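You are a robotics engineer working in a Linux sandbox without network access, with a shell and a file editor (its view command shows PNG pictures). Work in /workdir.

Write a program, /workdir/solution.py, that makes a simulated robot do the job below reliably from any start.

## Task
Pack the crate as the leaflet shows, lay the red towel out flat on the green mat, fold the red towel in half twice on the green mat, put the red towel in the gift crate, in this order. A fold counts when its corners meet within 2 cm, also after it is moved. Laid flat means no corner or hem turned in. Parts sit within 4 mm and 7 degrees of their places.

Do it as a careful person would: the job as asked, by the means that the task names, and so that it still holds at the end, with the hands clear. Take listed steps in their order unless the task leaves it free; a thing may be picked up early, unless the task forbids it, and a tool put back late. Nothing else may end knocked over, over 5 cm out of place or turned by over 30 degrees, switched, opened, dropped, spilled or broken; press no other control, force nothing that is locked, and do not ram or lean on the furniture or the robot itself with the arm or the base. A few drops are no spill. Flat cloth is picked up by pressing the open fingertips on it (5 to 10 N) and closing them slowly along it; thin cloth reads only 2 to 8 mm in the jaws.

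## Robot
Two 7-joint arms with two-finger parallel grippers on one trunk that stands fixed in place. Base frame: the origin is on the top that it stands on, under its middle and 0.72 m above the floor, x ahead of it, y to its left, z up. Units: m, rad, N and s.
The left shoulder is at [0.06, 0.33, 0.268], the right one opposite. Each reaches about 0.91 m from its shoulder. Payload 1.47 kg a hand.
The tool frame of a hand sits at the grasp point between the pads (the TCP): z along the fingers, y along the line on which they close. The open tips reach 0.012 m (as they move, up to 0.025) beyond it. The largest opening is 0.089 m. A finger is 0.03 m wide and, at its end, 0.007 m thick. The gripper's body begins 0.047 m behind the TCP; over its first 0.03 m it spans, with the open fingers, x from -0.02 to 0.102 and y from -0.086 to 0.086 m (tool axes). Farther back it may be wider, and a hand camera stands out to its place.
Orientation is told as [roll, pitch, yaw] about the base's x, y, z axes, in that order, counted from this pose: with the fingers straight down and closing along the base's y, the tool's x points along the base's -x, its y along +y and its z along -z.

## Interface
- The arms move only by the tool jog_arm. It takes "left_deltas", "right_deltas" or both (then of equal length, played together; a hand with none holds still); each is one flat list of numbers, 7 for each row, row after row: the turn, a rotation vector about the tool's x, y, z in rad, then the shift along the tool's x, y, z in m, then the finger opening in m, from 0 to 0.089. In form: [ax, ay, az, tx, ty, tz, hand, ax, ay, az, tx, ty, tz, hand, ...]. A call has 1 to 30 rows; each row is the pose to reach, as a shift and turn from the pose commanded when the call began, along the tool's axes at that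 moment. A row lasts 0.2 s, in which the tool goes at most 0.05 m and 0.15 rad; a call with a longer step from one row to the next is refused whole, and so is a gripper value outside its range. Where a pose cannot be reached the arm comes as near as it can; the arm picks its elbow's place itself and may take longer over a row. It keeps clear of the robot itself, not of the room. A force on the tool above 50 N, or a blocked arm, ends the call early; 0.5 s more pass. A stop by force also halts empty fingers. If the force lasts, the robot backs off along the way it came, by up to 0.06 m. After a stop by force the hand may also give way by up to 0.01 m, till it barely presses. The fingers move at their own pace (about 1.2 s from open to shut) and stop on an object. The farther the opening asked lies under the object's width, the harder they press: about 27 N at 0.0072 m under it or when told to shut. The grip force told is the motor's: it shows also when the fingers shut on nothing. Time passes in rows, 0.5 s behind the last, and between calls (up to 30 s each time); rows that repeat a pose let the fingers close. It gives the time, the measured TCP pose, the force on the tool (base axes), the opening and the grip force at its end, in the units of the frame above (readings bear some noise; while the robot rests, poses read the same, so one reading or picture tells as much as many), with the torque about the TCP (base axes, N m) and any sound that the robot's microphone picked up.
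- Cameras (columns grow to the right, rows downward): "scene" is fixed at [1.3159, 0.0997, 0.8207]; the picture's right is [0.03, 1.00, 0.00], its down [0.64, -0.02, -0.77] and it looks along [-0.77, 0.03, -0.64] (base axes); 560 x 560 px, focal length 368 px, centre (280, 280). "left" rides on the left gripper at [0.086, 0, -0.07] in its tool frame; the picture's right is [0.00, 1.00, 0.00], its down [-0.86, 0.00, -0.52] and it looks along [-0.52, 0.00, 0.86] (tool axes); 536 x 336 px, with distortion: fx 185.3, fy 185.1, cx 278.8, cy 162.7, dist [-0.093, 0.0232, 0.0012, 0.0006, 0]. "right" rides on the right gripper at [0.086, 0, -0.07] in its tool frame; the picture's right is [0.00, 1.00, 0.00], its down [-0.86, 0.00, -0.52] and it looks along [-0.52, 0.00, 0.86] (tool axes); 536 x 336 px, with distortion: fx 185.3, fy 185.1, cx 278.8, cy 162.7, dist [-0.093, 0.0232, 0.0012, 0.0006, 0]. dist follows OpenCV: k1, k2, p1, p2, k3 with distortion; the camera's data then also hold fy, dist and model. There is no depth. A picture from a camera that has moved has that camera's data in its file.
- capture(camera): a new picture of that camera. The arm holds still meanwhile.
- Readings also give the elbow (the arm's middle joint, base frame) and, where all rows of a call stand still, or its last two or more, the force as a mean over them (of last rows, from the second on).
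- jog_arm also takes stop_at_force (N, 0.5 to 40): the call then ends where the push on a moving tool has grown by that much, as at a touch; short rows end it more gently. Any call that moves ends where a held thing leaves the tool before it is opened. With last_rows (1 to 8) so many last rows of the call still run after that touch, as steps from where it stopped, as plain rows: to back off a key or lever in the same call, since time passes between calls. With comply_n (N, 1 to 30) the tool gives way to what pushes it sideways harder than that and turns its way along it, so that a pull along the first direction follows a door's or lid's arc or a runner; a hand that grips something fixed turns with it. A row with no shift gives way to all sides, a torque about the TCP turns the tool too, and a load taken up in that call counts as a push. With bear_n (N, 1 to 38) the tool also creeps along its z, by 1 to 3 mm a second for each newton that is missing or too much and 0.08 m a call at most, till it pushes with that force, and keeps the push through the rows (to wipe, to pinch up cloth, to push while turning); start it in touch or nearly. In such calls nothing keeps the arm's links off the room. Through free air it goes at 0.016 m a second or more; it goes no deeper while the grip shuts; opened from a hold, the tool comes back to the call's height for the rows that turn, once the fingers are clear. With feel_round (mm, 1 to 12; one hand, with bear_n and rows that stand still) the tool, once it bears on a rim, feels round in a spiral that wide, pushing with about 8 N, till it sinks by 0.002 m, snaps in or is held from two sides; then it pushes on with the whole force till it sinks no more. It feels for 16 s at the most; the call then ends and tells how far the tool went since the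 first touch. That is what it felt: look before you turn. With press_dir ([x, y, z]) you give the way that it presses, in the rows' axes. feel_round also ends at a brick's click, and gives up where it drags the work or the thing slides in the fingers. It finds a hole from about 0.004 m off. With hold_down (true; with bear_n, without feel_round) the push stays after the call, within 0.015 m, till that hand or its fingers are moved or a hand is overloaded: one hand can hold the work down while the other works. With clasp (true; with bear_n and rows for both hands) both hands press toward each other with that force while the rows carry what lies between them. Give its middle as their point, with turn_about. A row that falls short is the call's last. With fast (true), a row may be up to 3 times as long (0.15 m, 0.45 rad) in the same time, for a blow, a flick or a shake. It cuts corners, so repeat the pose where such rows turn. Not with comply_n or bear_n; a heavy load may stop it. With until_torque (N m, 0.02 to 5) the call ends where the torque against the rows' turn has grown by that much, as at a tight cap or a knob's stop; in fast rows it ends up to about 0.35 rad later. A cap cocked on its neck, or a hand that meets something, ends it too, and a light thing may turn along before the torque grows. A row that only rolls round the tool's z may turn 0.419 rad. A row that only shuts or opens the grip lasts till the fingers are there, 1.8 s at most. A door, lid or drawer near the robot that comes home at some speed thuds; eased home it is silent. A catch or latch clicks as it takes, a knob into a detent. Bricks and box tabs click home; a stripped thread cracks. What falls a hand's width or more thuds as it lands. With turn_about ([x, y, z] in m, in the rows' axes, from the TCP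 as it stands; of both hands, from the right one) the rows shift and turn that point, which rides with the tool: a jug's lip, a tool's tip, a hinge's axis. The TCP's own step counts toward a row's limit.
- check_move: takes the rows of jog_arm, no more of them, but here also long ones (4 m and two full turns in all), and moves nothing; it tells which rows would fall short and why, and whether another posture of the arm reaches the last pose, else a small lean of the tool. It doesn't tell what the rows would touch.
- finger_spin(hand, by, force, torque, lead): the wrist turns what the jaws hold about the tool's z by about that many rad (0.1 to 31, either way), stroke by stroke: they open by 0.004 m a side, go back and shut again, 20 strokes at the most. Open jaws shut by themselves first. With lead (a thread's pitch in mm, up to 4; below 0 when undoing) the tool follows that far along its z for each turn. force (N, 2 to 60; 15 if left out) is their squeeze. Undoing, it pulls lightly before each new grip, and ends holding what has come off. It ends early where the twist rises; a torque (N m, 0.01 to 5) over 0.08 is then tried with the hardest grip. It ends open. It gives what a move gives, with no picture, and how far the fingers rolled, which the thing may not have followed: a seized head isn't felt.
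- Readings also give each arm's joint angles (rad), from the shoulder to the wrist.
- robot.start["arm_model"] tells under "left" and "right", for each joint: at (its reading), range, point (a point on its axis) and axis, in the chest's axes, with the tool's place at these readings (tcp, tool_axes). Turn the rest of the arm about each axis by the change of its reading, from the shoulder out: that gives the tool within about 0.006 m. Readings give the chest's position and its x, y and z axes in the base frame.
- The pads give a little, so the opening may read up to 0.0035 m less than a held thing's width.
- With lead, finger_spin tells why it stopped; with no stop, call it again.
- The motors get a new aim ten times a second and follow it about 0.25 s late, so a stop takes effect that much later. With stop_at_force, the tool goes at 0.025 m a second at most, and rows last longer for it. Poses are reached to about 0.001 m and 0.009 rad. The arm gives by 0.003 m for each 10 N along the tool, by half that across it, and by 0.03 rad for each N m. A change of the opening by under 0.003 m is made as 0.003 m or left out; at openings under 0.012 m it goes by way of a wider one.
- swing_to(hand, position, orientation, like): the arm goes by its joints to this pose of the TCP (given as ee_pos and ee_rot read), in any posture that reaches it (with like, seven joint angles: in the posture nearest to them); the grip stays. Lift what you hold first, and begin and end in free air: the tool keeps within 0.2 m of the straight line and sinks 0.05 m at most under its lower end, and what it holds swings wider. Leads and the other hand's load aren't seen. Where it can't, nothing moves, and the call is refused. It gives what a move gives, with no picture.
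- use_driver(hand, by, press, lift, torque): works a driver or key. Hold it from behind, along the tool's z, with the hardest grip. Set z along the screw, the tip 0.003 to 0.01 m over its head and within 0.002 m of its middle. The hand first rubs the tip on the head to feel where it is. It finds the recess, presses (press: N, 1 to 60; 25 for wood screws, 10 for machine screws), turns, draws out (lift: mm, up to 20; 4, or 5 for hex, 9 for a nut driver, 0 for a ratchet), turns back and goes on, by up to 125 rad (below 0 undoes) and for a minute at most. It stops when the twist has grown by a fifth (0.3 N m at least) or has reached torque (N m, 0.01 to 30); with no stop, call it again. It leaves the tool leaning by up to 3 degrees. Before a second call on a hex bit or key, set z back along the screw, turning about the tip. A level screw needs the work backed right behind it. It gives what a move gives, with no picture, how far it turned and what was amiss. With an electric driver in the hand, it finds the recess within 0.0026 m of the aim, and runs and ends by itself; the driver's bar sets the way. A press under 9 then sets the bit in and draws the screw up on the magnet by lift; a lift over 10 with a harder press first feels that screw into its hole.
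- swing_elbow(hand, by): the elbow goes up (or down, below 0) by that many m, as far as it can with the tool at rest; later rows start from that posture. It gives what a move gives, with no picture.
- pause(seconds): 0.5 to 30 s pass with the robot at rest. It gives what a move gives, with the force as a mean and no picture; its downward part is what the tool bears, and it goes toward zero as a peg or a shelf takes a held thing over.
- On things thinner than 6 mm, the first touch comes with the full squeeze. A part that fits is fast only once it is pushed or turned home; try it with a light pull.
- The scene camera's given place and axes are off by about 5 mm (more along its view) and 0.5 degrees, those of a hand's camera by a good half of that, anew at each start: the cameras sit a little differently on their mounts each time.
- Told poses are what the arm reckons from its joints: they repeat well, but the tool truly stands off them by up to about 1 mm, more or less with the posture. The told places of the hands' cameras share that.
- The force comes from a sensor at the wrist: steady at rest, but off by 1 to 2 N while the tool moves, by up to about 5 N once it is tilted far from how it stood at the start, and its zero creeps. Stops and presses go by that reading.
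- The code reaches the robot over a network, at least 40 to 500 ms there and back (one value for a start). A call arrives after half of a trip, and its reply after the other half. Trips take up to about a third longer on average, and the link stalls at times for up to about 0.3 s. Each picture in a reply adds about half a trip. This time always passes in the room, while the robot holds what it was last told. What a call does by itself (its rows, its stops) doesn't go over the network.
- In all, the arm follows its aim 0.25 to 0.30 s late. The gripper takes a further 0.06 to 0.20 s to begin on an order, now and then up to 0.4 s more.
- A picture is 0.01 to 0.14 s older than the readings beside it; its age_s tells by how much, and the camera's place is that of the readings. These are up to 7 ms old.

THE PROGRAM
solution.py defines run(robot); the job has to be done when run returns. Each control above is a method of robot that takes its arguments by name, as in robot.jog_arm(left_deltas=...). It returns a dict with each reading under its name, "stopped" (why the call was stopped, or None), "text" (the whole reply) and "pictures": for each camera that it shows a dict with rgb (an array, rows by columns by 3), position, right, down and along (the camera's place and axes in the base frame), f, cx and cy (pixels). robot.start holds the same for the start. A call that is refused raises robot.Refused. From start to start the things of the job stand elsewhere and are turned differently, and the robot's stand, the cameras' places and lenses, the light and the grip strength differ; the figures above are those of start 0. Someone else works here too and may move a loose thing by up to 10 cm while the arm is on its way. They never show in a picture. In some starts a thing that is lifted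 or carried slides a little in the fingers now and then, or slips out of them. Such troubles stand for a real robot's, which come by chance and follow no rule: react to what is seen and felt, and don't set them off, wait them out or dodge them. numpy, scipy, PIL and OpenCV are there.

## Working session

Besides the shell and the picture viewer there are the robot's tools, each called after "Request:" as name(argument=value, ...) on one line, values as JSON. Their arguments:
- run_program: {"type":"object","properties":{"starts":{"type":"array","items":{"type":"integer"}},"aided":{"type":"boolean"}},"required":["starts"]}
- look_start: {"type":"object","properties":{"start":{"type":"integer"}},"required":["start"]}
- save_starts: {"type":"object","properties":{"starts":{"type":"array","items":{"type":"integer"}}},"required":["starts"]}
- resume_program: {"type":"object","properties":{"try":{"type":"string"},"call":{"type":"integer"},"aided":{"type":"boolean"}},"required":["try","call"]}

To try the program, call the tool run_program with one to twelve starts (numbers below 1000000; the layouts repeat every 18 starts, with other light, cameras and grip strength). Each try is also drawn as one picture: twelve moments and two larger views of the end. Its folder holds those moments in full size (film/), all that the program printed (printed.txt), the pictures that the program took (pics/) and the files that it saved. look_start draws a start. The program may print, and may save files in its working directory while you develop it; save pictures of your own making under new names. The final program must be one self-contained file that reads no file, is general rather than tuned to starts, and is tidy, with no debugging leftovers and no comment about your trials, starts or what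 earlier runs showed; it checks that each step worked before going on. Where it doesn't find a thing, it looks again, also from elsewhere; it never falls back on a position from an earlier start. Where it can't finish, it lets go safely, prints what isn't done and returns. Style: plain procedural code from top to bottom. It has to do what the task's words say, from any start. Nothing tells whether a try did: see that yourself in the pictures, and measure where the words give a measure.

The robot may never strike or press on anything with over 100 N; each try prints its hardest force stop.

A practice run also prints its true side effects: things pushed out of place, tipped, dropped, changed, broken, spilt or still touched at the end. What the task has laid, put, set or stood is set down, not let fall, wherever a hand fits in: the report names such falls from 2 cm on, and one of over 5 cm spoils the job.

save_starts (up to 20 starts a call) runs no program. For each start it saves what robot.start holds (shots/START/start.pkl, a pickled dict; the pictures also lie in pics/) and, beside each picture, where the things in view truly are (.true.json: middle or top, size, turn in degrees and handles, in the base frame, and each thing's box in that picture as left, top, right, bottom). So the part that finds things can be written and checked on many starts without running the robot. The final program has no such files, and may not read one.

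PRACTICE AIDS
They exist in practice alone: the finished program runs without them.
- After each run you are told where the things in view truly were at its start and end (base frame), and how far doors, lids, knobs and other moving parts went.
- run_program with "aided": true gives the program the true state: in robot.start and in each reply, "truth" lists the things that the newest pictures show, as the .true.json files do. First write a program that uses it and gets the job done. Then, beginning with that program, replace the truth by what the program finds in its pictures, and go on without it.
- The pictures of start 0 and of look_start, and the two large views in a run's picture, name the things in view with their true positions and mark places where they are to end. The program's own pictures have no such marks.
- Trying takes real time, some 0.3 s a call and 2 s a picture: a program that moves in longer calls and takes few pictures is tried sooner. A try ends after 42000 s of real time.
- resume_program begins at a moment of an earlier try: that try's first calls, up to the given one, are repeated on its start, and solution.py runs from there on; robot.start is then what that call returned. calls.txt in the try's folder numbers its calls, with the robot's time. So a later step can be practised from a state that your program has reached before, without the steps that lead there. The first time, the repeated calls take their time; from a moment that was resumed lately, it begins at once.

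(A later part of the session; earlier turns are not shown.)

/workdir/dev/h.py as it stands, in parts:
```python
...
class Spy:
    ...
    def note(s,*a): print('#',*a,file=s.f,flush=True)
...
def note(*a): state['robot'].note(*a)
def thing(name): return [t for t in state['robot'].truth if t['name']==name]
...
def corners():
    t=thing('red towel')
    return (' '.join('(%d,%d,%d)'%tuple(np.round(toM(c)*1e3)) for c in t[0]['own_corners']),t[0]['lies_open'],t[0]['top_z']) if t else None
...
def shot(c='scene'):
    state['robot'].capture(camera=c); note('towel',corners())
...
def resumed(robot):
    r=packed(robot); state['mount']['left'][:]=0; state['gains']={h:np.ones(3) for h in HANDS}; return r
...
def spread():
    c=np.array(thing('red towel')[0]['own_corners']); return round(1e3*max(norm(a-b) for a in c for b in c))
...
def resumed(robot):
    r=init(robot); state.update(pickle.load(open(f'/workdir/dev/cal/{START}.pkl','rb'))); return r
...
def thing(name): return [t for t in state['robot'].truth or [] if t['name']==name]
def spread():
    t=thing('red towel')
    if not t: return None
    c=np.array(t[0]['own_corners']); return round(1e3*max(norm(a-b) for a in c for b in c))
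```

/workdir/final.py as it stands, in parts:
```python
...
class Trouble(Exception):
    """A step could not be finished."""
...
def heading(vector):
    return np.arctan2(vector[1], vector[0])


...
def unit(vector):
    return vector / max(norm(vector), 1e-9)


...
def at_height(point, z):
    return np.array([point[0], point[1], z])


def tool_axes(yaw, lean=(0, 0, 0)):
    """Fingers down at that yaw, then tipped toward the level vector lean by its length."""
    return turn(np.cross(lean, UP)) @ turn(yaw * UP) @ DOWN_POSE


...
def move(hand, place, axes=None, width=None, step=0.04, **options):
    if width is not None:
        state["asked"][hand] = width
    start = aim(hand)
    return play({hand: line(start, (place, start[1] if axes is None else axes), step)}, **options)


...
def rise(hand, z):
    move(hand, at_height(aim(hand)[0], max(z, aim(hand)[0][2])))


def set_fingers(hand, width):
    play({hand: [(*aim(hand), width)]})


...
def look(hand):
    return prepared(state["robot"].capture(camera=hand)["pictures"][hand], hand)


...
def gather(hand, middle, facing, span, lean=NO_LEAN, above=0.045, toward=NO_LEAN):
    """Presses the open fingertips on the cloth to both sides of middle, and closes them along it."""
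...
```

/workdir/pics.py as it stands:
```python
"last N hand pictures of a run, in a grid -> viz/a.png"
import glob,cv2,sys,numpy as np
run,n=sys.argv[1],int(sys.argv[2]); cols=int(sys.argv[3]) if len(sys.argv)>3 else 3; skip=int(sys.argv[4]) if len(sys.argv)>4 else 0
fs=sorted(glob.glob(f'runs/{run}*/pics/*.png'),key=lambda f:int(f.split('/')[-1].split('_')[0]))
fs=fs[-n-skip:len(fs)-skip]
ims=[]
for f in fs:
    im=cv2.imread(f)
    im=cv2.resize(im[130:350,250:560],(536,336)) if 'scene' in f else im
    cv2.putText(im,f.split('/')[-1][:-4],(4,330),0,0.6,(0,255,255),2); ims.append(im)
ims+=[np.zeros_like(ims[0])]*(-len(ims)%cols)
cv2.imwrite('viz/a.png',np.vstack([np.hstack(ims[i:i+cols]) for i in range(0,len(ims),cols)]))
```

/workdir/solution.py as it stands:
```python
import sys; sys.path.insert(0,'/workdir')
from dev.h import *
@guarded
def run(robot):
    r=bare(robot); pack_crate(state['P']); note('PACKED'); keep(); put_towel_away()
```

```bash
cd /workdir && for r in 040 043 044 045 046 047 049 050 060; do echo "== $r"; tail -n +3 runs/${r}_start4/solution.py | grep -v "^@\|^def run" | cut -c1-200; grep -h '^#' runs/${r}_start4/log.txt | sed "s/'//g" | cut -c3-110 | head -9; done
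```

```text
== 040
    r=resumed(robot); shot('left')
    t=thing('red towel')[0]['own_corners']; B,A=np.array(t[0]),np.array(t[3]); side=unit(at_height(B-A,0)); inw=np.cross(UP,side)
    axes=tool_axes(heading(-side))
    def go(d,z,step): carry({'left':(at_height(B+(0.053+d)*inw-0.025*side,z),axes),'right':(at_height(A+(0.053+d)*inw+0.025*side,z),tilt(axes,6*d*inw))},step)
    go(0.05,0.1,0.02); go(0,0.055,0.015); go(0,0.035,0.015)
    unpinch({'left':inw,'right':inw},0.042); stand_by('right')
    cells,cloth=towel_map('left',M(-0.1,0.02)); note('fold',corners())
    for name,depth,span in (('inside',0.06,0.042),('edge',0.04,0.052)):
        t=thing('red towel')[0]['own_corners']; B=np.array(t[0])
        pinch('left',B-depth*side+0.025*inw,-side,-U,span); rise('left',0.09); shot('left'); shot()
        move('left',at_height(aim('left')[0],0.035)); unpinch({'left':-side},0.042); shot('left')
towel ((-217,132,4) (-5,152,118) (7,-116,144) (-170,-132,1), 0.57, 0.153)
fold ((-217,132,5) (-196,131,3) (-173,-127,18) (-172,-138,4), 0.5, 0.031)
pinched left (-182,77,5) 0.0023 28.0
towel ((-217,132,4) (-185,81,42) (-173,-127,19) (-172,-138,3), 0.5, 0.077)
towel ((-217,132,4) (-185,81,42) (-173,-127,19) (-172,-138,3), 0.5, 0.077)
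towel ((-217,132,4) (-171,112,2) (-173,-127,19) (-172,-138,3), 0.5, 0.029)
pinched left (-186,97,4) 0.0036 6.2
towel ((-208,93,65) (-177,98,64) (-173,-125,18) (-172,-136,4), 0.46, 0.079)
towel ((-208,93,65) (-177,98,64) (-173,-125,18) (-172,-136,4), 0.46, 0.079)
== 043
    r=resumed(robot)
    v=0.027
    pinch('left',M(-0.022-0.011,v),-U,V,0.05,1); shot('left'); pinch('right',M(-0.2,v),V,-U,0.042); shot()
    (pr,ar),(pl,al)=aim('right'),aim('left')
    def go(v,z,lean,step=0.03):
        carry({'right':(M(toM(pr)[0],v,z),tilt(ar,lean)),'left':(M(toM(pl)[0],v,z+0.01),tilt(al,lean))},step)
    go(v,0.12,0*V); go(-0.1,0.19,0*V); r.pause(seconds=1.5); shot(); shot('left')
    go(-0.1,0.165,0*V); go(-0.06,0.125,0.2*V,0.015); shot()
    go(0.04,0.04,0.5*V,0.02); shot('left')
    play({h:[(*aim(h),0.03)] for h in HANDS}); carry({h:(aim(h)[0]-0.08*aim(h)[1][:,2],aim(h)[1]) for h in HANDS}); stand_by('right')
    cells,cloth=towel_map('left',M(-0.1,0.0)); note('fold',corners())
    travel('left',*viewpoint(M(-0.1,-0.02,0.2),rad(-45),0.35),0.12,OPEN); shot('left')
pinched left (-33,27,0) 0.0026 8.4
towel ((-21,154,2) (-26,158,1) (-14,-88,1) (-22,-84,24), 0.47, 0.033)
pinched right (-200,27,0) 0.0063 4.2
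towel ((-27,154,3) (-27,158,1) (-21,-90,1) (-32,-88,24), 0.44, 0.039)
towel ((-7,-65,91) (-48,-106,19) (-34,-171,88) (-41,-187,108), 0.15, 0.194)
towel ((-8,-66,91) (-48,-103,19) (-34,-171,88) (-41,-187,108), 0.15, 0.194)
towel ((-9,-25,31) (-49,-103,1) (-40,-122,16) (-42,-136,35), 0.17, 0.131)
towel ((-7,17,2) (-72,-91,1) (-28,-57,1) (-39,-45,30), 0.26, 0.053)
fold ((-7,17,4) (-72,-91,1) (-28,-57,1) (-37,-46,28), 0.3, 0.033)
== 044
    r=resumed(robot)
    u=-0.122; near=-0.112; far=0.166; d=0.032; span=0.046
    pinch('left',M(u,near+d-span/2),V,-U,span,0.09); shot('left')
    a=along_hem('left')
    move('left',M(u,-0.04,0.11),tilt(a,-0.2*V),step=0.02); shot()
    move('left',M(u,0.05,0.125),tilt(a,-0.6*V),step=0.02); shot()
    move('left',M(u,far-d-0.01,0.07),tilt(a,-0.8*V),step=0.02); shot('left')
    move('left',M(u,far-d+0.018,0.04),tilt(a,-0.7*V),step=0.01); shot('left')
    set_fingers('left',0.025); move('left',aim('left')[0]-0.07*aim('left')[1][:,2],step=0.015); shot('left')
    cells,cloth=towel_map('left',M(-0.1,0.1)); note('fold',corners())
    travel('left',*viewpoint(M(-0.1,0.08,0.2),rad(-45),0.35),0.12,OPEN); shot('left')
pinched left (-122,-105,0) 0.0026 6.4
towel ((-24,165,2) (-29,168,1) (-25,-112,1) (-30,-105,17), 0.49, 0.032)
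towel ((-24,165,2) (-29,168,1) (-25,-112,1) (-78,-79,31), 0.47, 0.105)
towel ((-24,165,2) (-29,168,1) (-25,-112,1) (-78,-4,54), 0.41, 0.121)
towel ((-24,165,2) (-29,168,1) (3,-49,3) (-95,57,16), 0.36, 0.07)
towel ((-24,165,2) (-29,168,1) (8,-42,6) (-91,72,14), 0.34, 0.048)
towel ((-24,165,2) (-29,168,1) (6,-45,2) (-92,71,18), 0.35, 0.036)
fold ((-24,165,2) (-29,168,1) (6,-45,2) (-92,71,18), 0.35, 0.036)
towel ((-24,165,2) (-29,168,1) (6,-45,2) (-92,71,18), 0.35, 0.036)
== 045
def trial(name,edge,inw,toward,path,press):
    # path: (outer, inner, lean) positions measured inward from the edge
    side=np.cross(inw,UP); yaw=heading(side if side@toward<0 else -side)
    def row(o,i,l,z): return (at_height(edge+((o+i)/2-0.022*l)*inw,z),tool_axes(yaw,l*inw),i-o)
    p=row(*path[0],0.06); travel('left',p[0],p[1],0.1,p[2]); descend('left',0.034,7)
    z=aim('left')[0][2]; play({'left':[row(*path[0],z)]*4},bear_n=press,hold_down=True)
    T=lambda: np.round([force('left')[2],1e3*(wrench('left')[1]@np.cross(inw,UP))/max(force('left')[2],1),aim('left')[0][2]*1e3],1)
    out=[T()]
    for a,b in zip(path,path[1:]):
        z=aim('left')[0][2]; rows=[row(*(np.array(a)+(np.array(b)-a)*k/5),z) for k in range(1,6)]
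        play({'left':rows+rows[-1:]*2},bear_n=press,hold_down=True); out.append(T())
    play({'left':[(*aim('left'),0.0)]*4},bear_n=press); rise('left',0.06); set_fingers('left',0.0)
    note(name,opening('left'),state['now']['left_grip_force'],*out); look('left')
    move('left',at_height(aim('left')[0],0.036)); unpinch({'left':inw},0.04,5.0); look('left')
    r=resumed(robot)
    trial('A flat',M(-0.024,0.12),-U,V,[(-0.012,0.036,0),(0.006,0.036,0),(0.024,0.036,0)],10)
    trial('C expose',M(-0.021,0.02),-U,V,[(-0.012,0.036,0.035),(0.01,0.058,0.035),(0.026,0.038,0.05)],10)
    trial('B lean',M(-0.14,-0.11),V,-U,[(-0.012,0.036,0.05),(0.006,0.036,0.05),(0.024,0.036,0.05)],10)
    trial('D sched',M(-0.14,0.166),-V,-U,[(-0.012,0.036,0.06),(0.006,0.036,0.08),(0.024,0.036,0.16)],10)
A flat 0.0026 12.4 [ 9.9 28.6 26.2] [ 9.4 23.3 29.4] [ 8.6  5.8 29.5]
C expose 0.0092 27.7 [ 13.7 -13.9  26.6] [  8.8 -27.3  26.6] [ 8.3 17.9 28.7]
B lean 0.0036 3.1 [ 13.2 -28.4  26.7] [  9.2 -30.   28.4] [ 11.5 -11.1  28.6]
D sched 0.002 28.3 [11.5 38.1 25.1] [ 8.2 -9.5 28.1] [  8.7 -10.6  29. ]
== 046
def both(hand,edge,inw,span=0.042,press=7):
    yaw=heading(inw)
    def row(c,l,z,w=span): return (at_height(edge+(c-0.022*l)*inw,z),tool_axes(yaw,l*inw),w)
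    p=row(0,-0.08,0.06); travel(hand,p[0],p[1],0.12,span); descend(hand,0.034,7); z=aim(hand)[0][2]
    rows=[row(0,-0.08,z)]*5+[row(c,-0.08,z) for c in np.linspace(0,0.023,6)[1:]]+[row(0.023,l,z) for l in np.linspace(-0.08,0.12,5)]+[row(0.023,0.12,z)]*2
    rows+=[row(0.023,0.12,z,w) for w in np.r_[np.linspace(span,0,9)[1:],0,0,0]]
    play({hand:rows},bear_n=press); rise(hand,0.04); note('both',opening(hand),state['now'][hand+'_grip_force'])
    r=resumed(robot)
    v=0.027
    both('left',M(-0.022,v),-U); shot('left'); pinch('right',M(-0.211,v),V,-U,0.042); shot()
    (pr,ar),(pl,al)=aim('right'),aim('left')
    def go(v,z,lean,step=0.03):
        carry({'right':(M(toM(pr)[0],v,z),tilt(ar,lean)),'left':(M(toM(pl)[0],v,z),tilt(al,lean))},step)
    go(v,0.12,0*V); go(-0.07,0.19,0*V); r.pause(seconds=1.5); shot(); shot('left')
    go(-0.08,0.16,0*V); go(-0.04,0.115,0.2*V,0.015); shot()
    go(0.06,0.04,0.5*V,0.02); shot('left')
    play({h:[(*aim(h),0.03)] for h in HANDS}); carry({h:(aim(h)[0]+0.08*UP,aim(h)[1]) for h in HANDS}); stand_by('right')
    cells,cloth=towel_map('left',M(-0.1,0.0)); note('fold',corners())
    travel('left',*viewpoint(M(-0.1,0.02,0.2),rad(-45),0.35),0.12,OPEN); shot('left')
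both 0.0023 28.4
towel ((-22,144,2) (-28,165,1) (-17,-106,1) (-28,-81,23), 0.5, 0.031)
pinched right (-211,27,0) 0.002 27.8
towel ((-25,144,2) (-28,165,1) (-28,-110,1) (-38,-83,22), 0.47, 0.041)
towel ((-36,-64,43) (-171,37,1) (-90,-87,1) (-42,-100,51), 0.18, 0.181)
towel ((-36,-64,43) (-171,37,1) (-90,-87,1) (-42,-100,51), 0.18, 0.181)
towel ((-37,-67,2) (-172,37,1) (-89,-86,1) (-40,-105,6), 0.22, 0.109)
towel ((-33,-39,3) (-172,37,1) (-90,-87,1) (-40,-52,16), 0.28, 0.051)
fold ((-33,-39,2) (-171,37,1) (-89,-86,1) (-37,-53,17), 0.3, 0.039)
== 047
def expose(hand,edge,inw,toward,span=0.06,by=0.04,press=7):
    side=np.cross(inw,UP); axes=tool_axes(heading(side if side@toward<0 else -side))
    mid=edge+(0.014+span/2)*inw
    travel(hand,at_height(mid,0.06),axes,0.12,span); descend(hand,0.034,press); z=aim(hand)[0][2]
    ws=np.r_[[span]*4,np.linspace(span,span-by,9)[1:],[span-by]*2]
    play({hand:[(at_height(mid+(span-w)/2*inw,z),axes,w) for w in ws]},bear_n=press); rise(hand,0.1)
    r=resumed(robot)
    v=0.027
    expose('left',M(-0.022,v),-U,V); shot('left')
    travel('left',*viewpoint(M(-0.06,0.02,0.2),rad(-45)+np.pi,0.35),0.12,0.042); shot('left')
    pinch('left',M(-0.031,v),V,U,0.042); shot('left'); pinch('right',M(-0.211,v),V,-U,0.042); shot()
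    (pr,ar),(pl,al)=aim('right'),aim('left')
    def go(v,z,lean,step=0.03):
        carry({'right':(M(toM(pr)[0],v,z),tilt(ar,lean)),'left':(M(toM(pl)[0],v,z),tilt(al,lean))},step)
    go(v,0.12,0*V); go(-0.07,0.19,0*V); r.pause(seconds=1.5); shot(); shot('left')
    go(-0.08,0.16,0*V); go(-0.04,0.115,0.2*V,0.015); shot()
    go(0.06,0.04,0.5*V,0.02); shot('left')
    play({h:[(*aim(h),0.03)] for h in HANDS}); carry({h:(aim(h)[0]+0.08*UP,aim(h)[1]) for h in HANDS}); stand_by('right')
    cells,cloth=towel_map('left',M(-0.1,0.0)); note('fold',corners())
    travel('left',*viewpoint(M(-0.1,0.02,0.2),rad(-45),0.35),0.12,OPEN); shot('left')
towel ((-23,151,3) (-29,168,1) (-18,-112,1) (-26,-91,21), 0.51, 0.024)
towel ((-23,151,3) (-29,168,1) (-18,-112,1) (-26,-91,21), 0.51, 0.024)
pinched left (-31,27,0) 0.0 23.0
towel ((-23,151,3) (-28,165,1) (-19,-111,1) (-24,-74,22), 0.5, 0.026)
pinched right (-211,27,0) 0.0023 10.3
towel ((-32,155,3) (-29,163,1) (-35,-112,1) (-40,-77,24), 0.47, 0.047)
towel ((-180,6,3) (-185,42,1) (-86,-103,1) (-90,-83,3), 0.17, 0.179)
towel ((-180,6,3) (-185,42,1) (-86,-103,1) (-90,-83,3), 0.17, 0.179)
towel ((-180,5,3) (-185,42,1) (-86,-103,1) (-93,-86,14), 0.18, 0.106)
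== 049
def ext(w): return np.interp(w,[0.015,0.03,0.045,0.06,0.075,0.089],[0.025,0.0247,0.0235,0.0212,0.0172,0.0121])
def sweep(hand,middle,axes,span,end=0.0,shift=np.zeros(3),press=7):
    tips=lambda w,z: at_height(middle+(span-w)/2*shift,z)-ext(w)*axes[:,2]
    travel(hand,tips(span,0.022),axes,0.12,span); descend(hand,0.015,3,step=0.0015)
    z=(aim(hand)[0]+ext(span)*axes[:,2])[2]
    ws=np.r_[[span]*3,np.linspace(span,end,int((span-end)/0.005)+1)[1:],[end]*2]
    play({hand:[(tips(w,z),axes,w) for w in ws]},bear_n=press); note('swept',hand,opening(hand),force(hand),state['now'][hand+'_grip_force'])
    rise(hand,0.045)
    r=resumed(robot)
    v=0.027
    sweep('left',M(-0.022-0.044,v),tool_axes(rad(-135)),0.06,0.02,-U)
    sweep('left',M(-0.022-0.026,v),tool_axes(rad(-45),-0.25*U),0.05); shot('left')
    sweep('right',M(-0.211,v),tool_axes(rad(135)),0.05); shot()
    (pr,ar),(pl,al)=aim('right'),aim('left')
    def go(v,z,lean,step=0.03):
        carry({'right':(M(toM(pr)[0],v,z),tilt(ar,lean)),'left':(M(toM(pl)[0],v,z),tilt(al,lean))},step)
    go(v,0.12,0*V); go(-0.07,0.19,0*V); r.pause(seconds=1.5); shot(); shot('left')
    go(-0.08,0.16,0*V); go(-0.04,0.115,0.1*V,0.015); shot()
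    go(0.06,0.04,0.3*V,0.02); shot('left')
    play({h:[(*aim(h),0.03)] for h in HANDS}); carry({h:(aim(h)[0]+0.08*UP,aim(h)[1]) for h in HANDS}); stand_by('right')
    cells,cloth=towel_map('left',M(-0.1,0.0)); note('fold',corners())
    travel('left',*viewpoint(M(-0.1,0.02,0.2),rad(-45),0.35),0.12,OPEN); shot('left')
swept left 0.0191 [-1.3  3.3  6.8] 0.4
swept left 0.0059 [-0.5 -0.6  5.3] 4.8
towel ((-13,132,2) (-19,146,1) (-12,-91,1) (-22,-70,25), 0.46, 0.04)
swept right 0.0073 [-0.8 -0.7  6.8] 24.1
towel ((-18,134,3) (-19,146,1) (-18,-93,1) (-30,-74,22), 0.44, 0.039)
towel ((-30,-62,48) (-19,-63,41) (-21,-81,42) (-32,-100,56), 0.12, 0.184)
towel ((-30,-62,48) (-19,-63,41) (-21,-81,42) (-32,-100,56), 0.12, 0.184)
towel ((-28,-43,1) (-21,-68,1) (-22,-83,1) (-33,-100,6), 0.17, 0.11)
towel ((-26,-28,1) (-20,-45,1) (-18,-48,2) (-30,-44,18), 0.25, 0.038)
== 050
    r=resumed(robot); h='left'
    cells,cloth=towel_map(h,M(-0.1,0.0)); P=np.array([toM(p) for p in cells[cloth]]); lo,hi=np.percentile(P,1,0),np.percentile(P,99,0); note(lo,hi,corners())
    u=(lo[0]+hi[0])/2; e=np.percentile(P[abs(P[:,0]-u)<0.02,1],99)
    ax=tool_axes(rad(135),-0.08*V)
    sweep(h,M(u,e-0.016),ax,0.05,0.0,-V); shot(h)
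    move(h,M(u,0.02,0.2),step=0.02); r.pause(seconds=1); shot(); shot(h); note(spread())
    travel(h,M(0.385,0.0,0.21),ax,0.21); r.pause(seconds=1); shot()
    move(h,M(0.385,0.0,0.15),step=0.015); shot()
    move(h,M(0.385,0.115,0.036),step=0.012); shot()
    play({h:[(*aim(h),0.03)]}); rise(h,0.15); shot(h); note(spread())
    cells,cloth=towel_map(h,M(0.385,0.06))
[-0.2131 -0.0495  0.002 ] [-0.0166  0.0919  0.002 ] ((-26,-28,1) (-20,-44,1) (-18,-47,2) (-30,-44,16), 0.25,
swept left 0.0069 [3.7 4.  9. ] 21.2
towel ((-26,-28,1) (-21,-48,1) (-21,-52,2) (-30,-45,16), 0.23, 0.045)
towel ((-31,23,64) (-38,13,44) (-44,7,41) (-43,-21,64), 0.12, 0.199)
towel ((-31,23,64) (-38,13,44) (-43,6,41) (-42,-21,64), 0.12, 0.199)
45
towel ((469,5,78) (462,-5,57) (456,-12,55) (456,-40,78), 0.12, 0.212)
towel ((469,8,18) (462,-3,3) (457,-11,3) (459,-36,18), 0.11, 0.152)
towel ((484,45,5) (463,-1,3) (458,-8,3) (451,1,19), 0.22, 0.049)
== 060
    r=resumed(robot); h='left'
    ax=tool_axes(heading(U+V)+np.pi)
    for p,f in (((0.478,0.02),6),((0.483,0.012),15)):
        travel(h,M(*p,0.08),ax,0.12,0.0); descend(h,0.01,f,step=0.003); note(corners(),force(h)); shot(); rise(h,0.12); r.pause(seconds=2); shot(); note(spread())
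    travel('left',*viewpoint(M(0.40,0.06,0.13),rad(-45),0.6),0.12,OPEN); shot('left')
((472,15,2) (486,4,3) (493,9,4) (494,15,6), 0.22, 0.051) [0.7 1.  2.7]
towel ((472,15,2) (486,4,3) (493,9,4) (494,15,6), 0.22, 0.051)
towel ((471,13,3) (484,0,3) (491,4,3) (492,13,4), 0.22, 0.05)
22
((472,14,2) (486,1,2) (493,5,3) (494,13,4), 0.22, 0.05) [-0.2  0.7  3.1]
towel ((472,14,3) (486,1,2) (493,5,3) (494,13,4), 0.22, 0.05)
towel ((472,13,3) (484,-1,3) (491,4,4) (493,12,4), 0.22, 0.049)
22
towel ((472,14,3) (483,-1,3) (489,3,5) (489,13,5), 0.22, 0.042)
```

```bash
cd /workdir && cat > solution.py <<'E'
import sys; sys.path.insert(0,'/workdir')
from dev.h import *
@guarded
def run(robot):
    r=resumed(robot); h='left'
    for tip,inward,depth,span in ((M(0.179,0.083),unit(-U-V),0.018,0.075),(M(-0.218,0.075),unit(U-V),0.008,0.056)):
        gather(h,tip+depth*inward,-inward,span); look(h); note('pinched',corners())
        rise(h,0.08); look(h); note('lifted',corners())
        move(h,at_height(aim(h)[0],0.034),step=0.015); set_fingers(h,span); rise(h,0.09); look(h); note('back',corners())
E
sed -n 299,303p runs/115_start201/calls.txt | cut -c1-150
```

```text
299 668.3 s jog_arm
300 669.9 s swing_elbow
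301 670.2 s capture
302 672.5 s jog_arm
303 674.5 s jog_arm
```

Request:
resume_program(try="115_start201", call=301, aided=true)

```text
start 201: the program ran to its end; ended at 729 s after 31 calls; force stops 0; side effects: none; picture: runs/116_start201/film.png
truly, at the start (base frame, m): long divider middle [0.544, 0.056, 0.031], turned -135.0 degrees; short divider middle [0.47, 0.067, 0.031], turned -135.0 degrees; short divider middle [0.428, 0.11, 0.031], turned -135.0 degrees; greeting board middle [0.527, 0.166, 0.049], turned 135.0 degrees; tea tin middle [0.704, 0.18, 0.035], turned 71.0 degrees; candle tin middle [0.596, 0.281, 0.031], turned -21.0 degrees; cocoa tin middle [0.632, 0.0, 0.033], turned 160.0 degrees; red towel middle [0.345, 0.393, 0.025], its own corners [[0.369, 0.409, 0.005], [0.255, 0.412, 0.004], [0.386, 0.334, 0.051], [0.486, 0.324, 0.004]], 22% lying open; green mat top [0.29, 0.368, 0.003], turned 135.0 degrees; gift crate top [0.064, 0.686, 0.005], turned 135.0 degrees; gift crate leaflet middle [0.363, -0.118, 0.133], turned 138.0 degrees
truly, at the end (base frame, m): long divider middle [-0.004, 0.619, 0.03], turned -45.0 degrees; short divider middle [0.0, 0.567, 0.03], turned -135.0 degrees; short divider middle [-0.055, 0.623, 0.03], turned -135.0 degrees; greeting board middle [-0.065, 0.557, 0.065], turned -45.0 degrees; tea tin middle [0.024, 0.533, 0.04], turned -142.0 degrees; candle tin middle [-0.032, 0.592, 0.036], turned 119.0 degrees; cocoa tin middle [-0.087, 0.647, 0.038], turned -36.0 degrees; red towel middle [0.32, 0.37, 0.007], its own corners [[0.23, 0.546, 0.008], [0.501, 0.275, 0.007], [0.497, 0.273, 0.004], [0.227, 0.534, 0.004]], 50% lying open; green mat top [0.29, 0.368, 0.003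], turned 135.0 degrees; gift crate top [0.064, 0.687, 0.005], turned 135.0 degrees; gift crate leaflet middle [0.363, -0.118, 0.133], turned 138.0 degrees
```

```bash
cd /workdir; grep '^#' runs/116_start201/log.txt; python pics.py 116 6 3
```

```text
# gathered left (167,69,0) 0.0033 21.8
# pinched ('(167,69,20) (-215,78,4) (-217,77,1) (165,65,14)', 0.48, 0.042)
# lifted ('(167,69,56) (-208,80,4) (-211,78,1) (165,65,50)', 0.46, 0.078)
# back ('(166,75,4) (-209,79,4) (-211,78,1) (163,71,1)', 0.48, 0.035)
# gathered left (-211,69,0) 0.0015 28.2
# pinched ('(169,82,5) (-210,74,3) (-212,79,1) (163,71,1)', 0.49, 0.033)
# lifted ('(169,83,5) (-213,71,35) (-212,78,1) (163,71,1)', 0.49, 0.059)
# back ('(169,82,5) (-214,83,4) (-213,78,1) (163,71,1)', 0.5, 0.033)
```

View /workdir/viz/a.png

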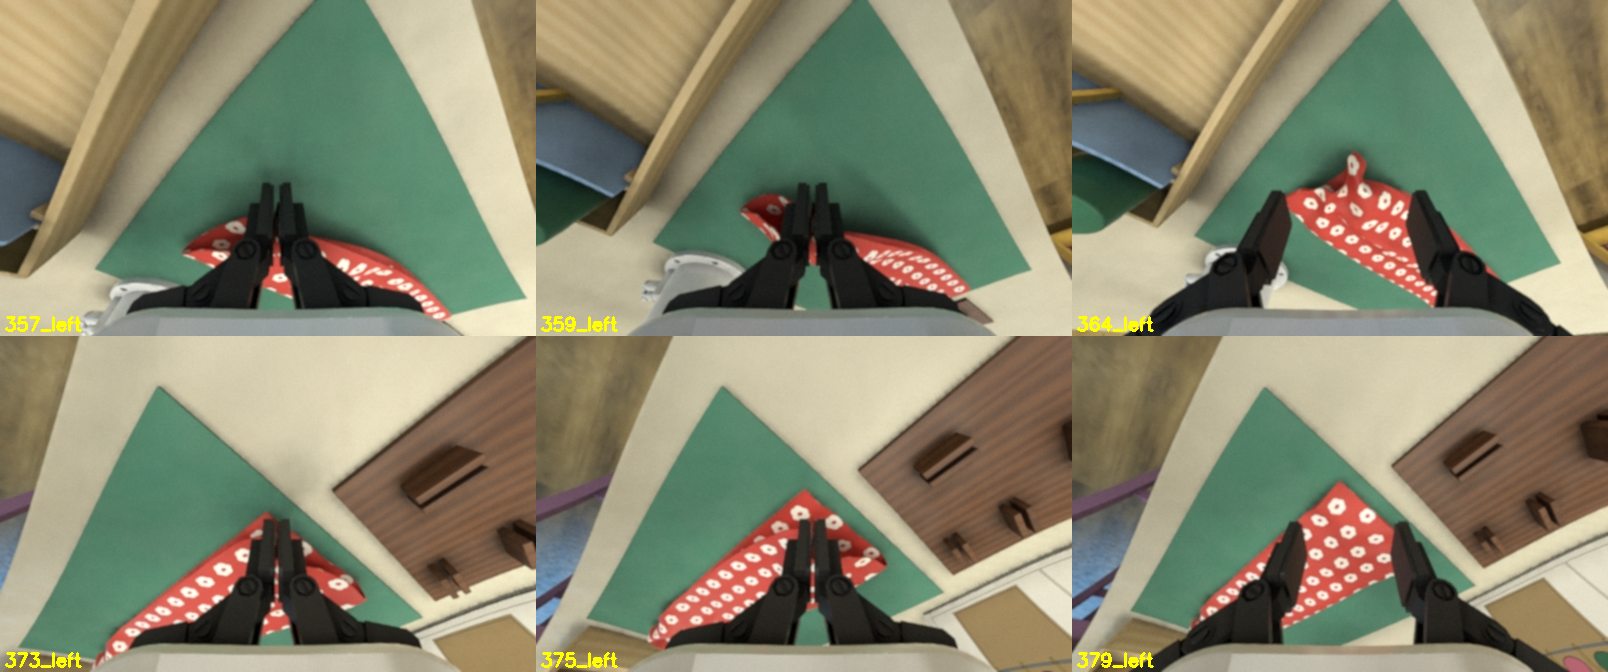

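```bash
cd /workdir && ls runs/115_start203/film | tail -5; ls runs/100_start13/pics | tr '\n' ' '; python - <<'E'
import cv2,numpy as np,glob
def sc(f,box=(150,330,270,490)):
    im=cv2.imread(f); return cv2.resize(im[box[0]:box[1],box[2]:box[3]],(536,438),interpolation=cv2.INTER_CUBIC)
a=[sc(sorted(glob.glob(f'runs/115_start{s}/film/*'))[-1]) for s in (203,)]
fs=sorted(glob.glob('runs/100_start13/pics/*scene.png'))
a+=[sc(f) for f in fs[2:4]]
cv2.imwrite('viz/a.png',np.hstack(a))
E
```

```text
07_547s.png
08_753s.png
09_930s.png
10_1087s.png
11_1222s.pngls: cannot access 'runs/100_start13/pics': No such file or directory
```

View /workdir/viz/a.png

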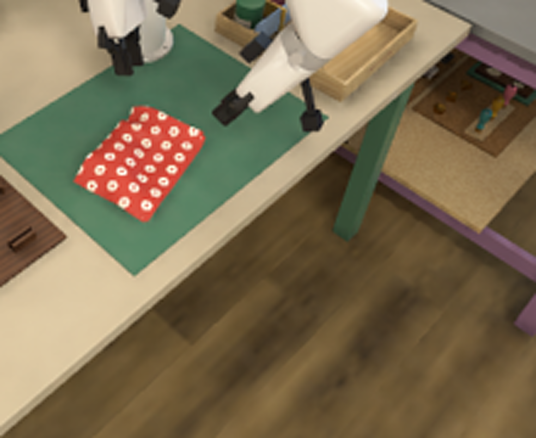

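```bash
cd /workdir && cat > solution.py <<'E'
import sys; sys.path.insert(0,'/workdir')
from dev.h import *
def C(): return np.array([toM(p) for p in thing('red towel')[0]['own_corners']])
def squeeze(h,tip,inward,idx,depth=0.02,span=0.08):
    for k in range(3):
        gather(h,tip+depth*inward,-inward,span,above=0.03); rise(h,0.07); look(h); note('lifted',corners())
        if (C()[idx,2]>0.015).all(): return
        move(h,at_height(aim(h)[0],0.034)+0.008*inward,step=0.015); set_fingers(h,0.04); rise(h,0.06); note('back',corners())
        c=C()[idx]; tip=M(*c[np.argmin(c[:,2])][:2])
    raise Trouble('no')
@guarded
def run(robot):
    r=resumed(robot); h='left'; i1,i2=unit(U-V),unit(-U-V)
    squeeze(h,M(-0.218,0.075),i1,[1,2])
    K=M(*C()[3][:2]); end=K+0.026*i2
    for u,z,f in ((-0.12,0.11,-U+1.5*V),(-0.02,0.15,V),(0.08,0.11,U+1.5*V)):
        move(h,M(u,0.066,z),tool_axes(heading(-f)),step=0.025)
    move(h,at_height(end,0.05),tool_axes(heading(i2)),step=0.02); move(h,at_height(end,0.036),step=0.01); note('over',corners()); look(h)
    set_fingers(h,0.04); rise(h,0.09); set_fingers(h,0.08); look(h); note('folded',corners(),spread()); shot()
    squeeze(h,M(*C()[3][:2]),i2,[0,1,2,3])
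    move(h,at_height(aim(h)[0],0.036)+0.02*U,step=0.01); set_fingers(h,0.03); rise(h,0.09); set_fingers(h,0.08); look(h); note('end',corners(),spread())
E
```

```text
(no output)
```

Request:
resume_program(try="115_start201", call=301, aided=true)

```text
start 201: the program ran to its end; ended at 820 s after 79 calls; force stops 0; side effects: none; picture: runs/117_start201/film.png
truly, at the start (base frame, m): long divider middle [0.544, 0.056, 0.031], turned -135.0 degrees; short divider middle [0.47, 0.067, 0.031], turned -135.0 degrees; short divider middle [0.428, 0.11, 0.031], turned -135.0 degrees; greeting board middle [0.527, 0.166, 0.049], turned 135.0 degrees; tea tin middle [0.704, 0.18, 0.035], turned 71.0 degrees; candle tin middle [0.596, 0.281, 0.031], turned -21.0 degrees; cocoa tin middle [0.632, 0.0, 0.033], turned 160.0 degrees; red towel middle [0.345, 0.393, 0.025], its own corners [[0.369, 0.409, 0.005], [0.255, 0.412, 0.004], [0.386, 0.334, 0.051], [0.486, 0.324, 0.004]], 22% lying open; green mat top [0.29, 0.368, 0.003], turned 135.0 degrees; gift crate top [0.064, 0.686, 0.005], turned 135.0 degrees; gift crate leaflet middle [0.363, -0.118, 0.133], turned 138.0 degrees
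truly, at the end (base frame, m): long divider middle [-0.004, 0.619, 0.03], turned -45.0 degrees; short divider middle [0.0, 0.567, 0.03], turned -135.0 degrees; short divider middle [-0.055, 0.623, 0.03], turned -135.0 degrees; greeting board middle [-0.065, 0.557, 0.065], turned -45.0 degrees; tea tin middle [0.024, 0.533, 0.04], turned -142.0 degrees; cocoa tin middle [-0.087, 0.647, 0.038], turned -36.0 degrees; red towel middle [0.243, 0.452, 0.013], its own corners [[0.224, 0.566, 0.014], [0.147, 0.505, 0.022], [0.191, 0.53, 0.012], [0.235, 0.553, 0.004]], 22% lying open; green mat top [0.29, 0.368, 0.003], turned 135.0 degrees; gift crate top [0.064, 0.687, 0.005], turned 135.0 degrees; gift crate middle [0.032, 0.655, 0.021], turned 135.0 degrees; gift crate leaflet middle [0.363, -0.118, 0.133], turned 138.0 degrees
```

```bash
cd /workdir; grep '^#' runs/117_start201/log.txt; python pics.py 117 9 3
```

```text
# gathered left (-203,60,0) 0.012 22.5
# lifted ('(145,122,1) (-199,61,67) (-218,76,1) (179,82,1)', 0.5, 0.07)
# back ('(145,122,1) (-214,63,25) (-218,79,1) (179,82,1)', 0.51, 0.031)
# gathered left (-202,64,0) 0.0024 18.8
# lifted ('(134,126,1) (-196,58,79) (-208,70,38) (170,88,1)', 0.46, 0.082)
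# over ('(134,126,1) (147,63,47) (158,73,5) (170,88,1)', 0.27, 0.05)
# folded ('(134,126,1) (164,52,36) (161,70,5) (170,88,1)', 0.27, 0.042) 87
# towel ('(134,126,1) (164,52,36) (161,70,5) (170,88,1)', 0.27, 0.042)
# gathered left (157,73,0) 0.0021 21.5
# lifted ('(169,97,31) (169,34,74) (151,66,54) (169,88,1)', 0.24, 0.077)
# back ('(162,105,3) (187,16,18) (166,54,8) (169,88,2)', 0.25, 0.041)
# gathered left (155,73,0) 0.0036 11.2
# lifted ('(175,90,47) (184,30,34) (146,61,50) (168,90,1)', 0.22, 0.072)
# back ('(178,81,8) (187,9,18) (152,54,11) (167,91,1)', 0.23, 0.038)
# gathered left (154,76,0) 0.0036 18.9
# lifted ('(165,85,49) (190,18,40) (152,55,60) (160,81,39)', 0.2, 0.073)
# end ('(188,92,11) (199,-6,19) (185,43,9) (171,90,1)', 0.22, 0.038) 102
```

View /workdir/viz/a.png

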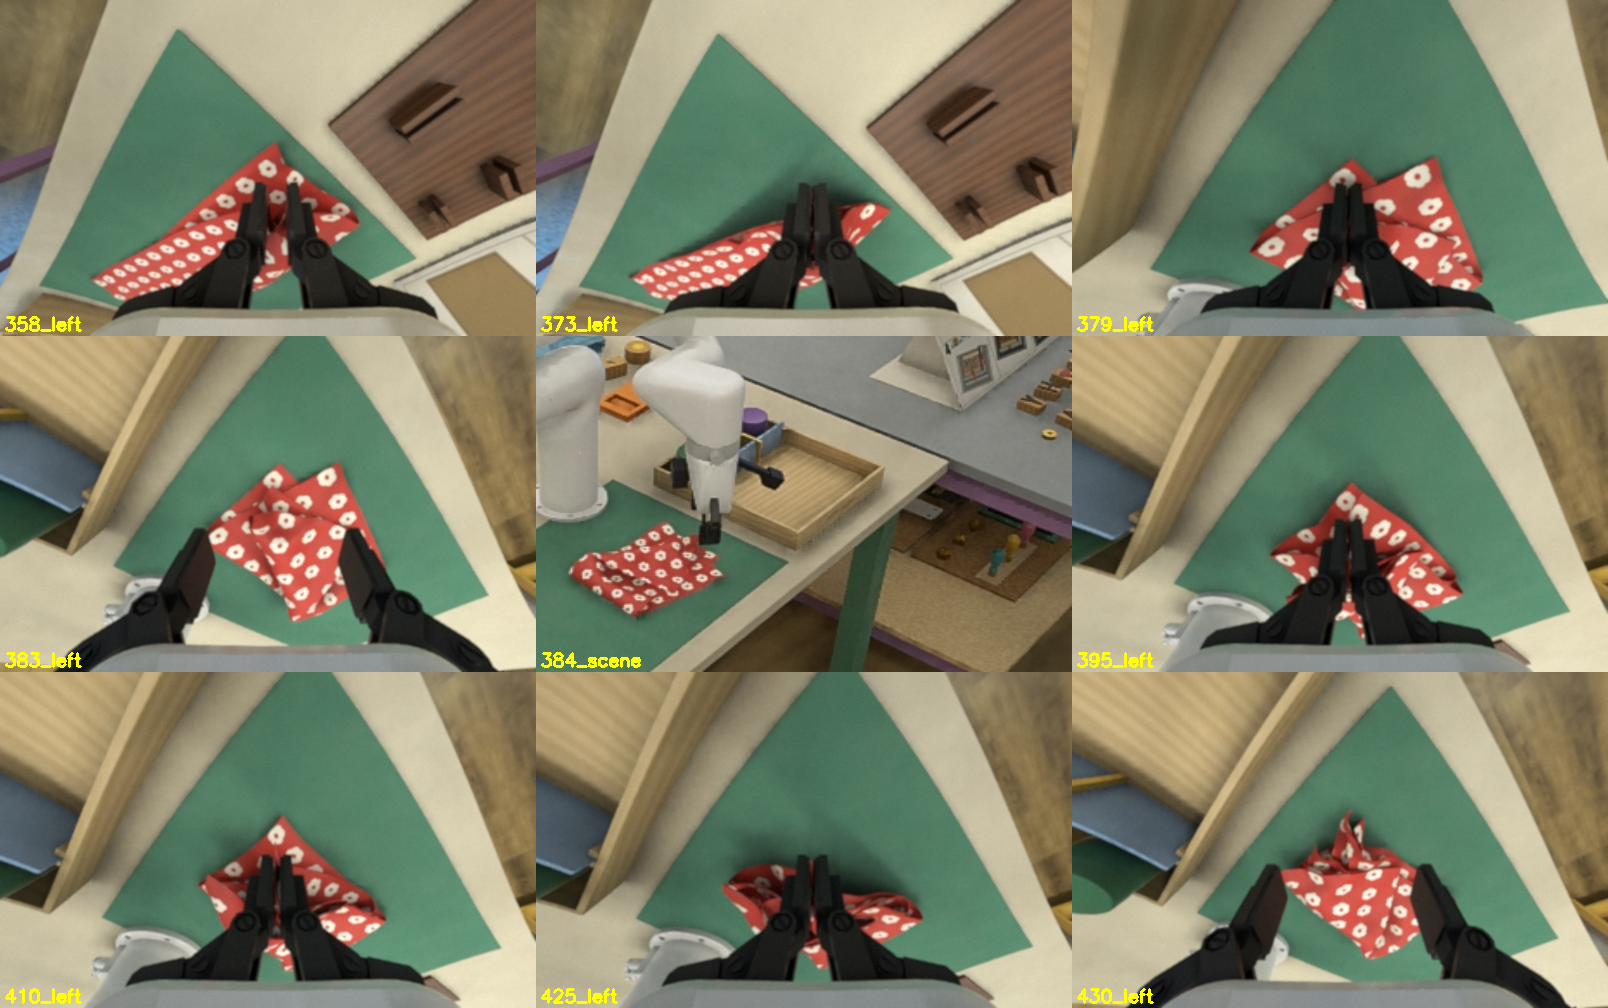

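```bash
cd /workdir && for r in 079 080 081 082 083 086 087 088 099 100 101 102 103; do d=runs/${r}_start13; echo $r $(stat -c %w $d | cut -c9-19) $(stat -c %w $d/log.txt | cut -c12-19) $(stat -c %y $d/film.png | cut -c12-19) $(grep -o 't=[0-9]*' $d/log.txt | (head -1; tail -1) | tr '\n' ' '); done; for d in runs/115_start20? runs/116* runs/117*; do echo $d $(stat -c %w $d | cut -c9-19) $(stat -c %w $d/log.txt | cut -c12-19) $(stat -c %y $d/film.png | cut -c12-19); done; which gcc cc g++ clang tcc rustc go; python -c "import numba" ; python -c "import mujoco"; nproc
```

```text
079 03 07:54:47 07:54:47 00:00:00 t=280
080 03 07:54:49 07:54:49 00:00:00 t=458
081 03 07:54:49 07:54:49 00:00:00 t=458
082 03 07:54:50 07:54:50 00:00:00 t=460
083 03 07:54:50 07:54:50 00:00:00 t=460
086 03 07:54:57 07:54:57 00:00:00 t=460
087 03 07:54:58 07:54:58 00:00:00 t=460
088 03 07:55:04 07:55:04 00:00:00 t=461
099 03 07:55:17 07:55:17 00:00:00 t=396
100 03 07:55:17 07:55:17 00:00:00 t=396
101 03 07:55:18 07:55:18 00:00:00
102 03 07:55:18 07:55:18 00:00:00 t=541
103 03 07:55:18 07:55:18 00:00:00 t=541
runs/115_start200 03 09:25:52 09:25:53 00:00:00
runs/115_start201 03 09:25:52 09:25:53 00:00:00
runs/115_start202 03 09:25:52 09:25:53 00:00:00
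runs/115_start203 03 09:25:52 09:25:53 00:00:00
runs/116_start201 03 10:35:57 11:02:33 00:00:00
runs/117_start201 03 11:11:37 11:11:38 00:00:00
2which: no gcc in (/usr/local/sbin:/usr/local/bin:/usr/sbin:/usr/bin:/sbin:/bin)
which: no cc in (/usr/local/sbin:/usr/local/bin:/usr/sbin:/usr/bin:/sbin:/bin)
which: no g++ in (/usr/local/sbin:/usr/local/bin:/usr/sbin:/usr/bin:/sbin:/bin)
which: no clang in (/usr/local/sbin:/usr/local/bin:/usr/sbin:/usr/bin:/sbin:/bin)
which: no tcc in (/usr/local/sbin:/usr/local/bin:/usr/sbin:/usr/bin:/sbin:/bin)
which: no rustc in (/usr/local/sbin:/usr/local/bin:/usr/sbin:/usr/bin:/sbin:/bin)
which: no go in (/usr/local/sbin:/usr/local/bin:/usr/sbin:/usr/bin:/sbin:/bin)
Traceback (most recent call last):
  File "<string>", line 1, in <module>
    import numba
ModuleNotFoundError: No module named 'numba'
```

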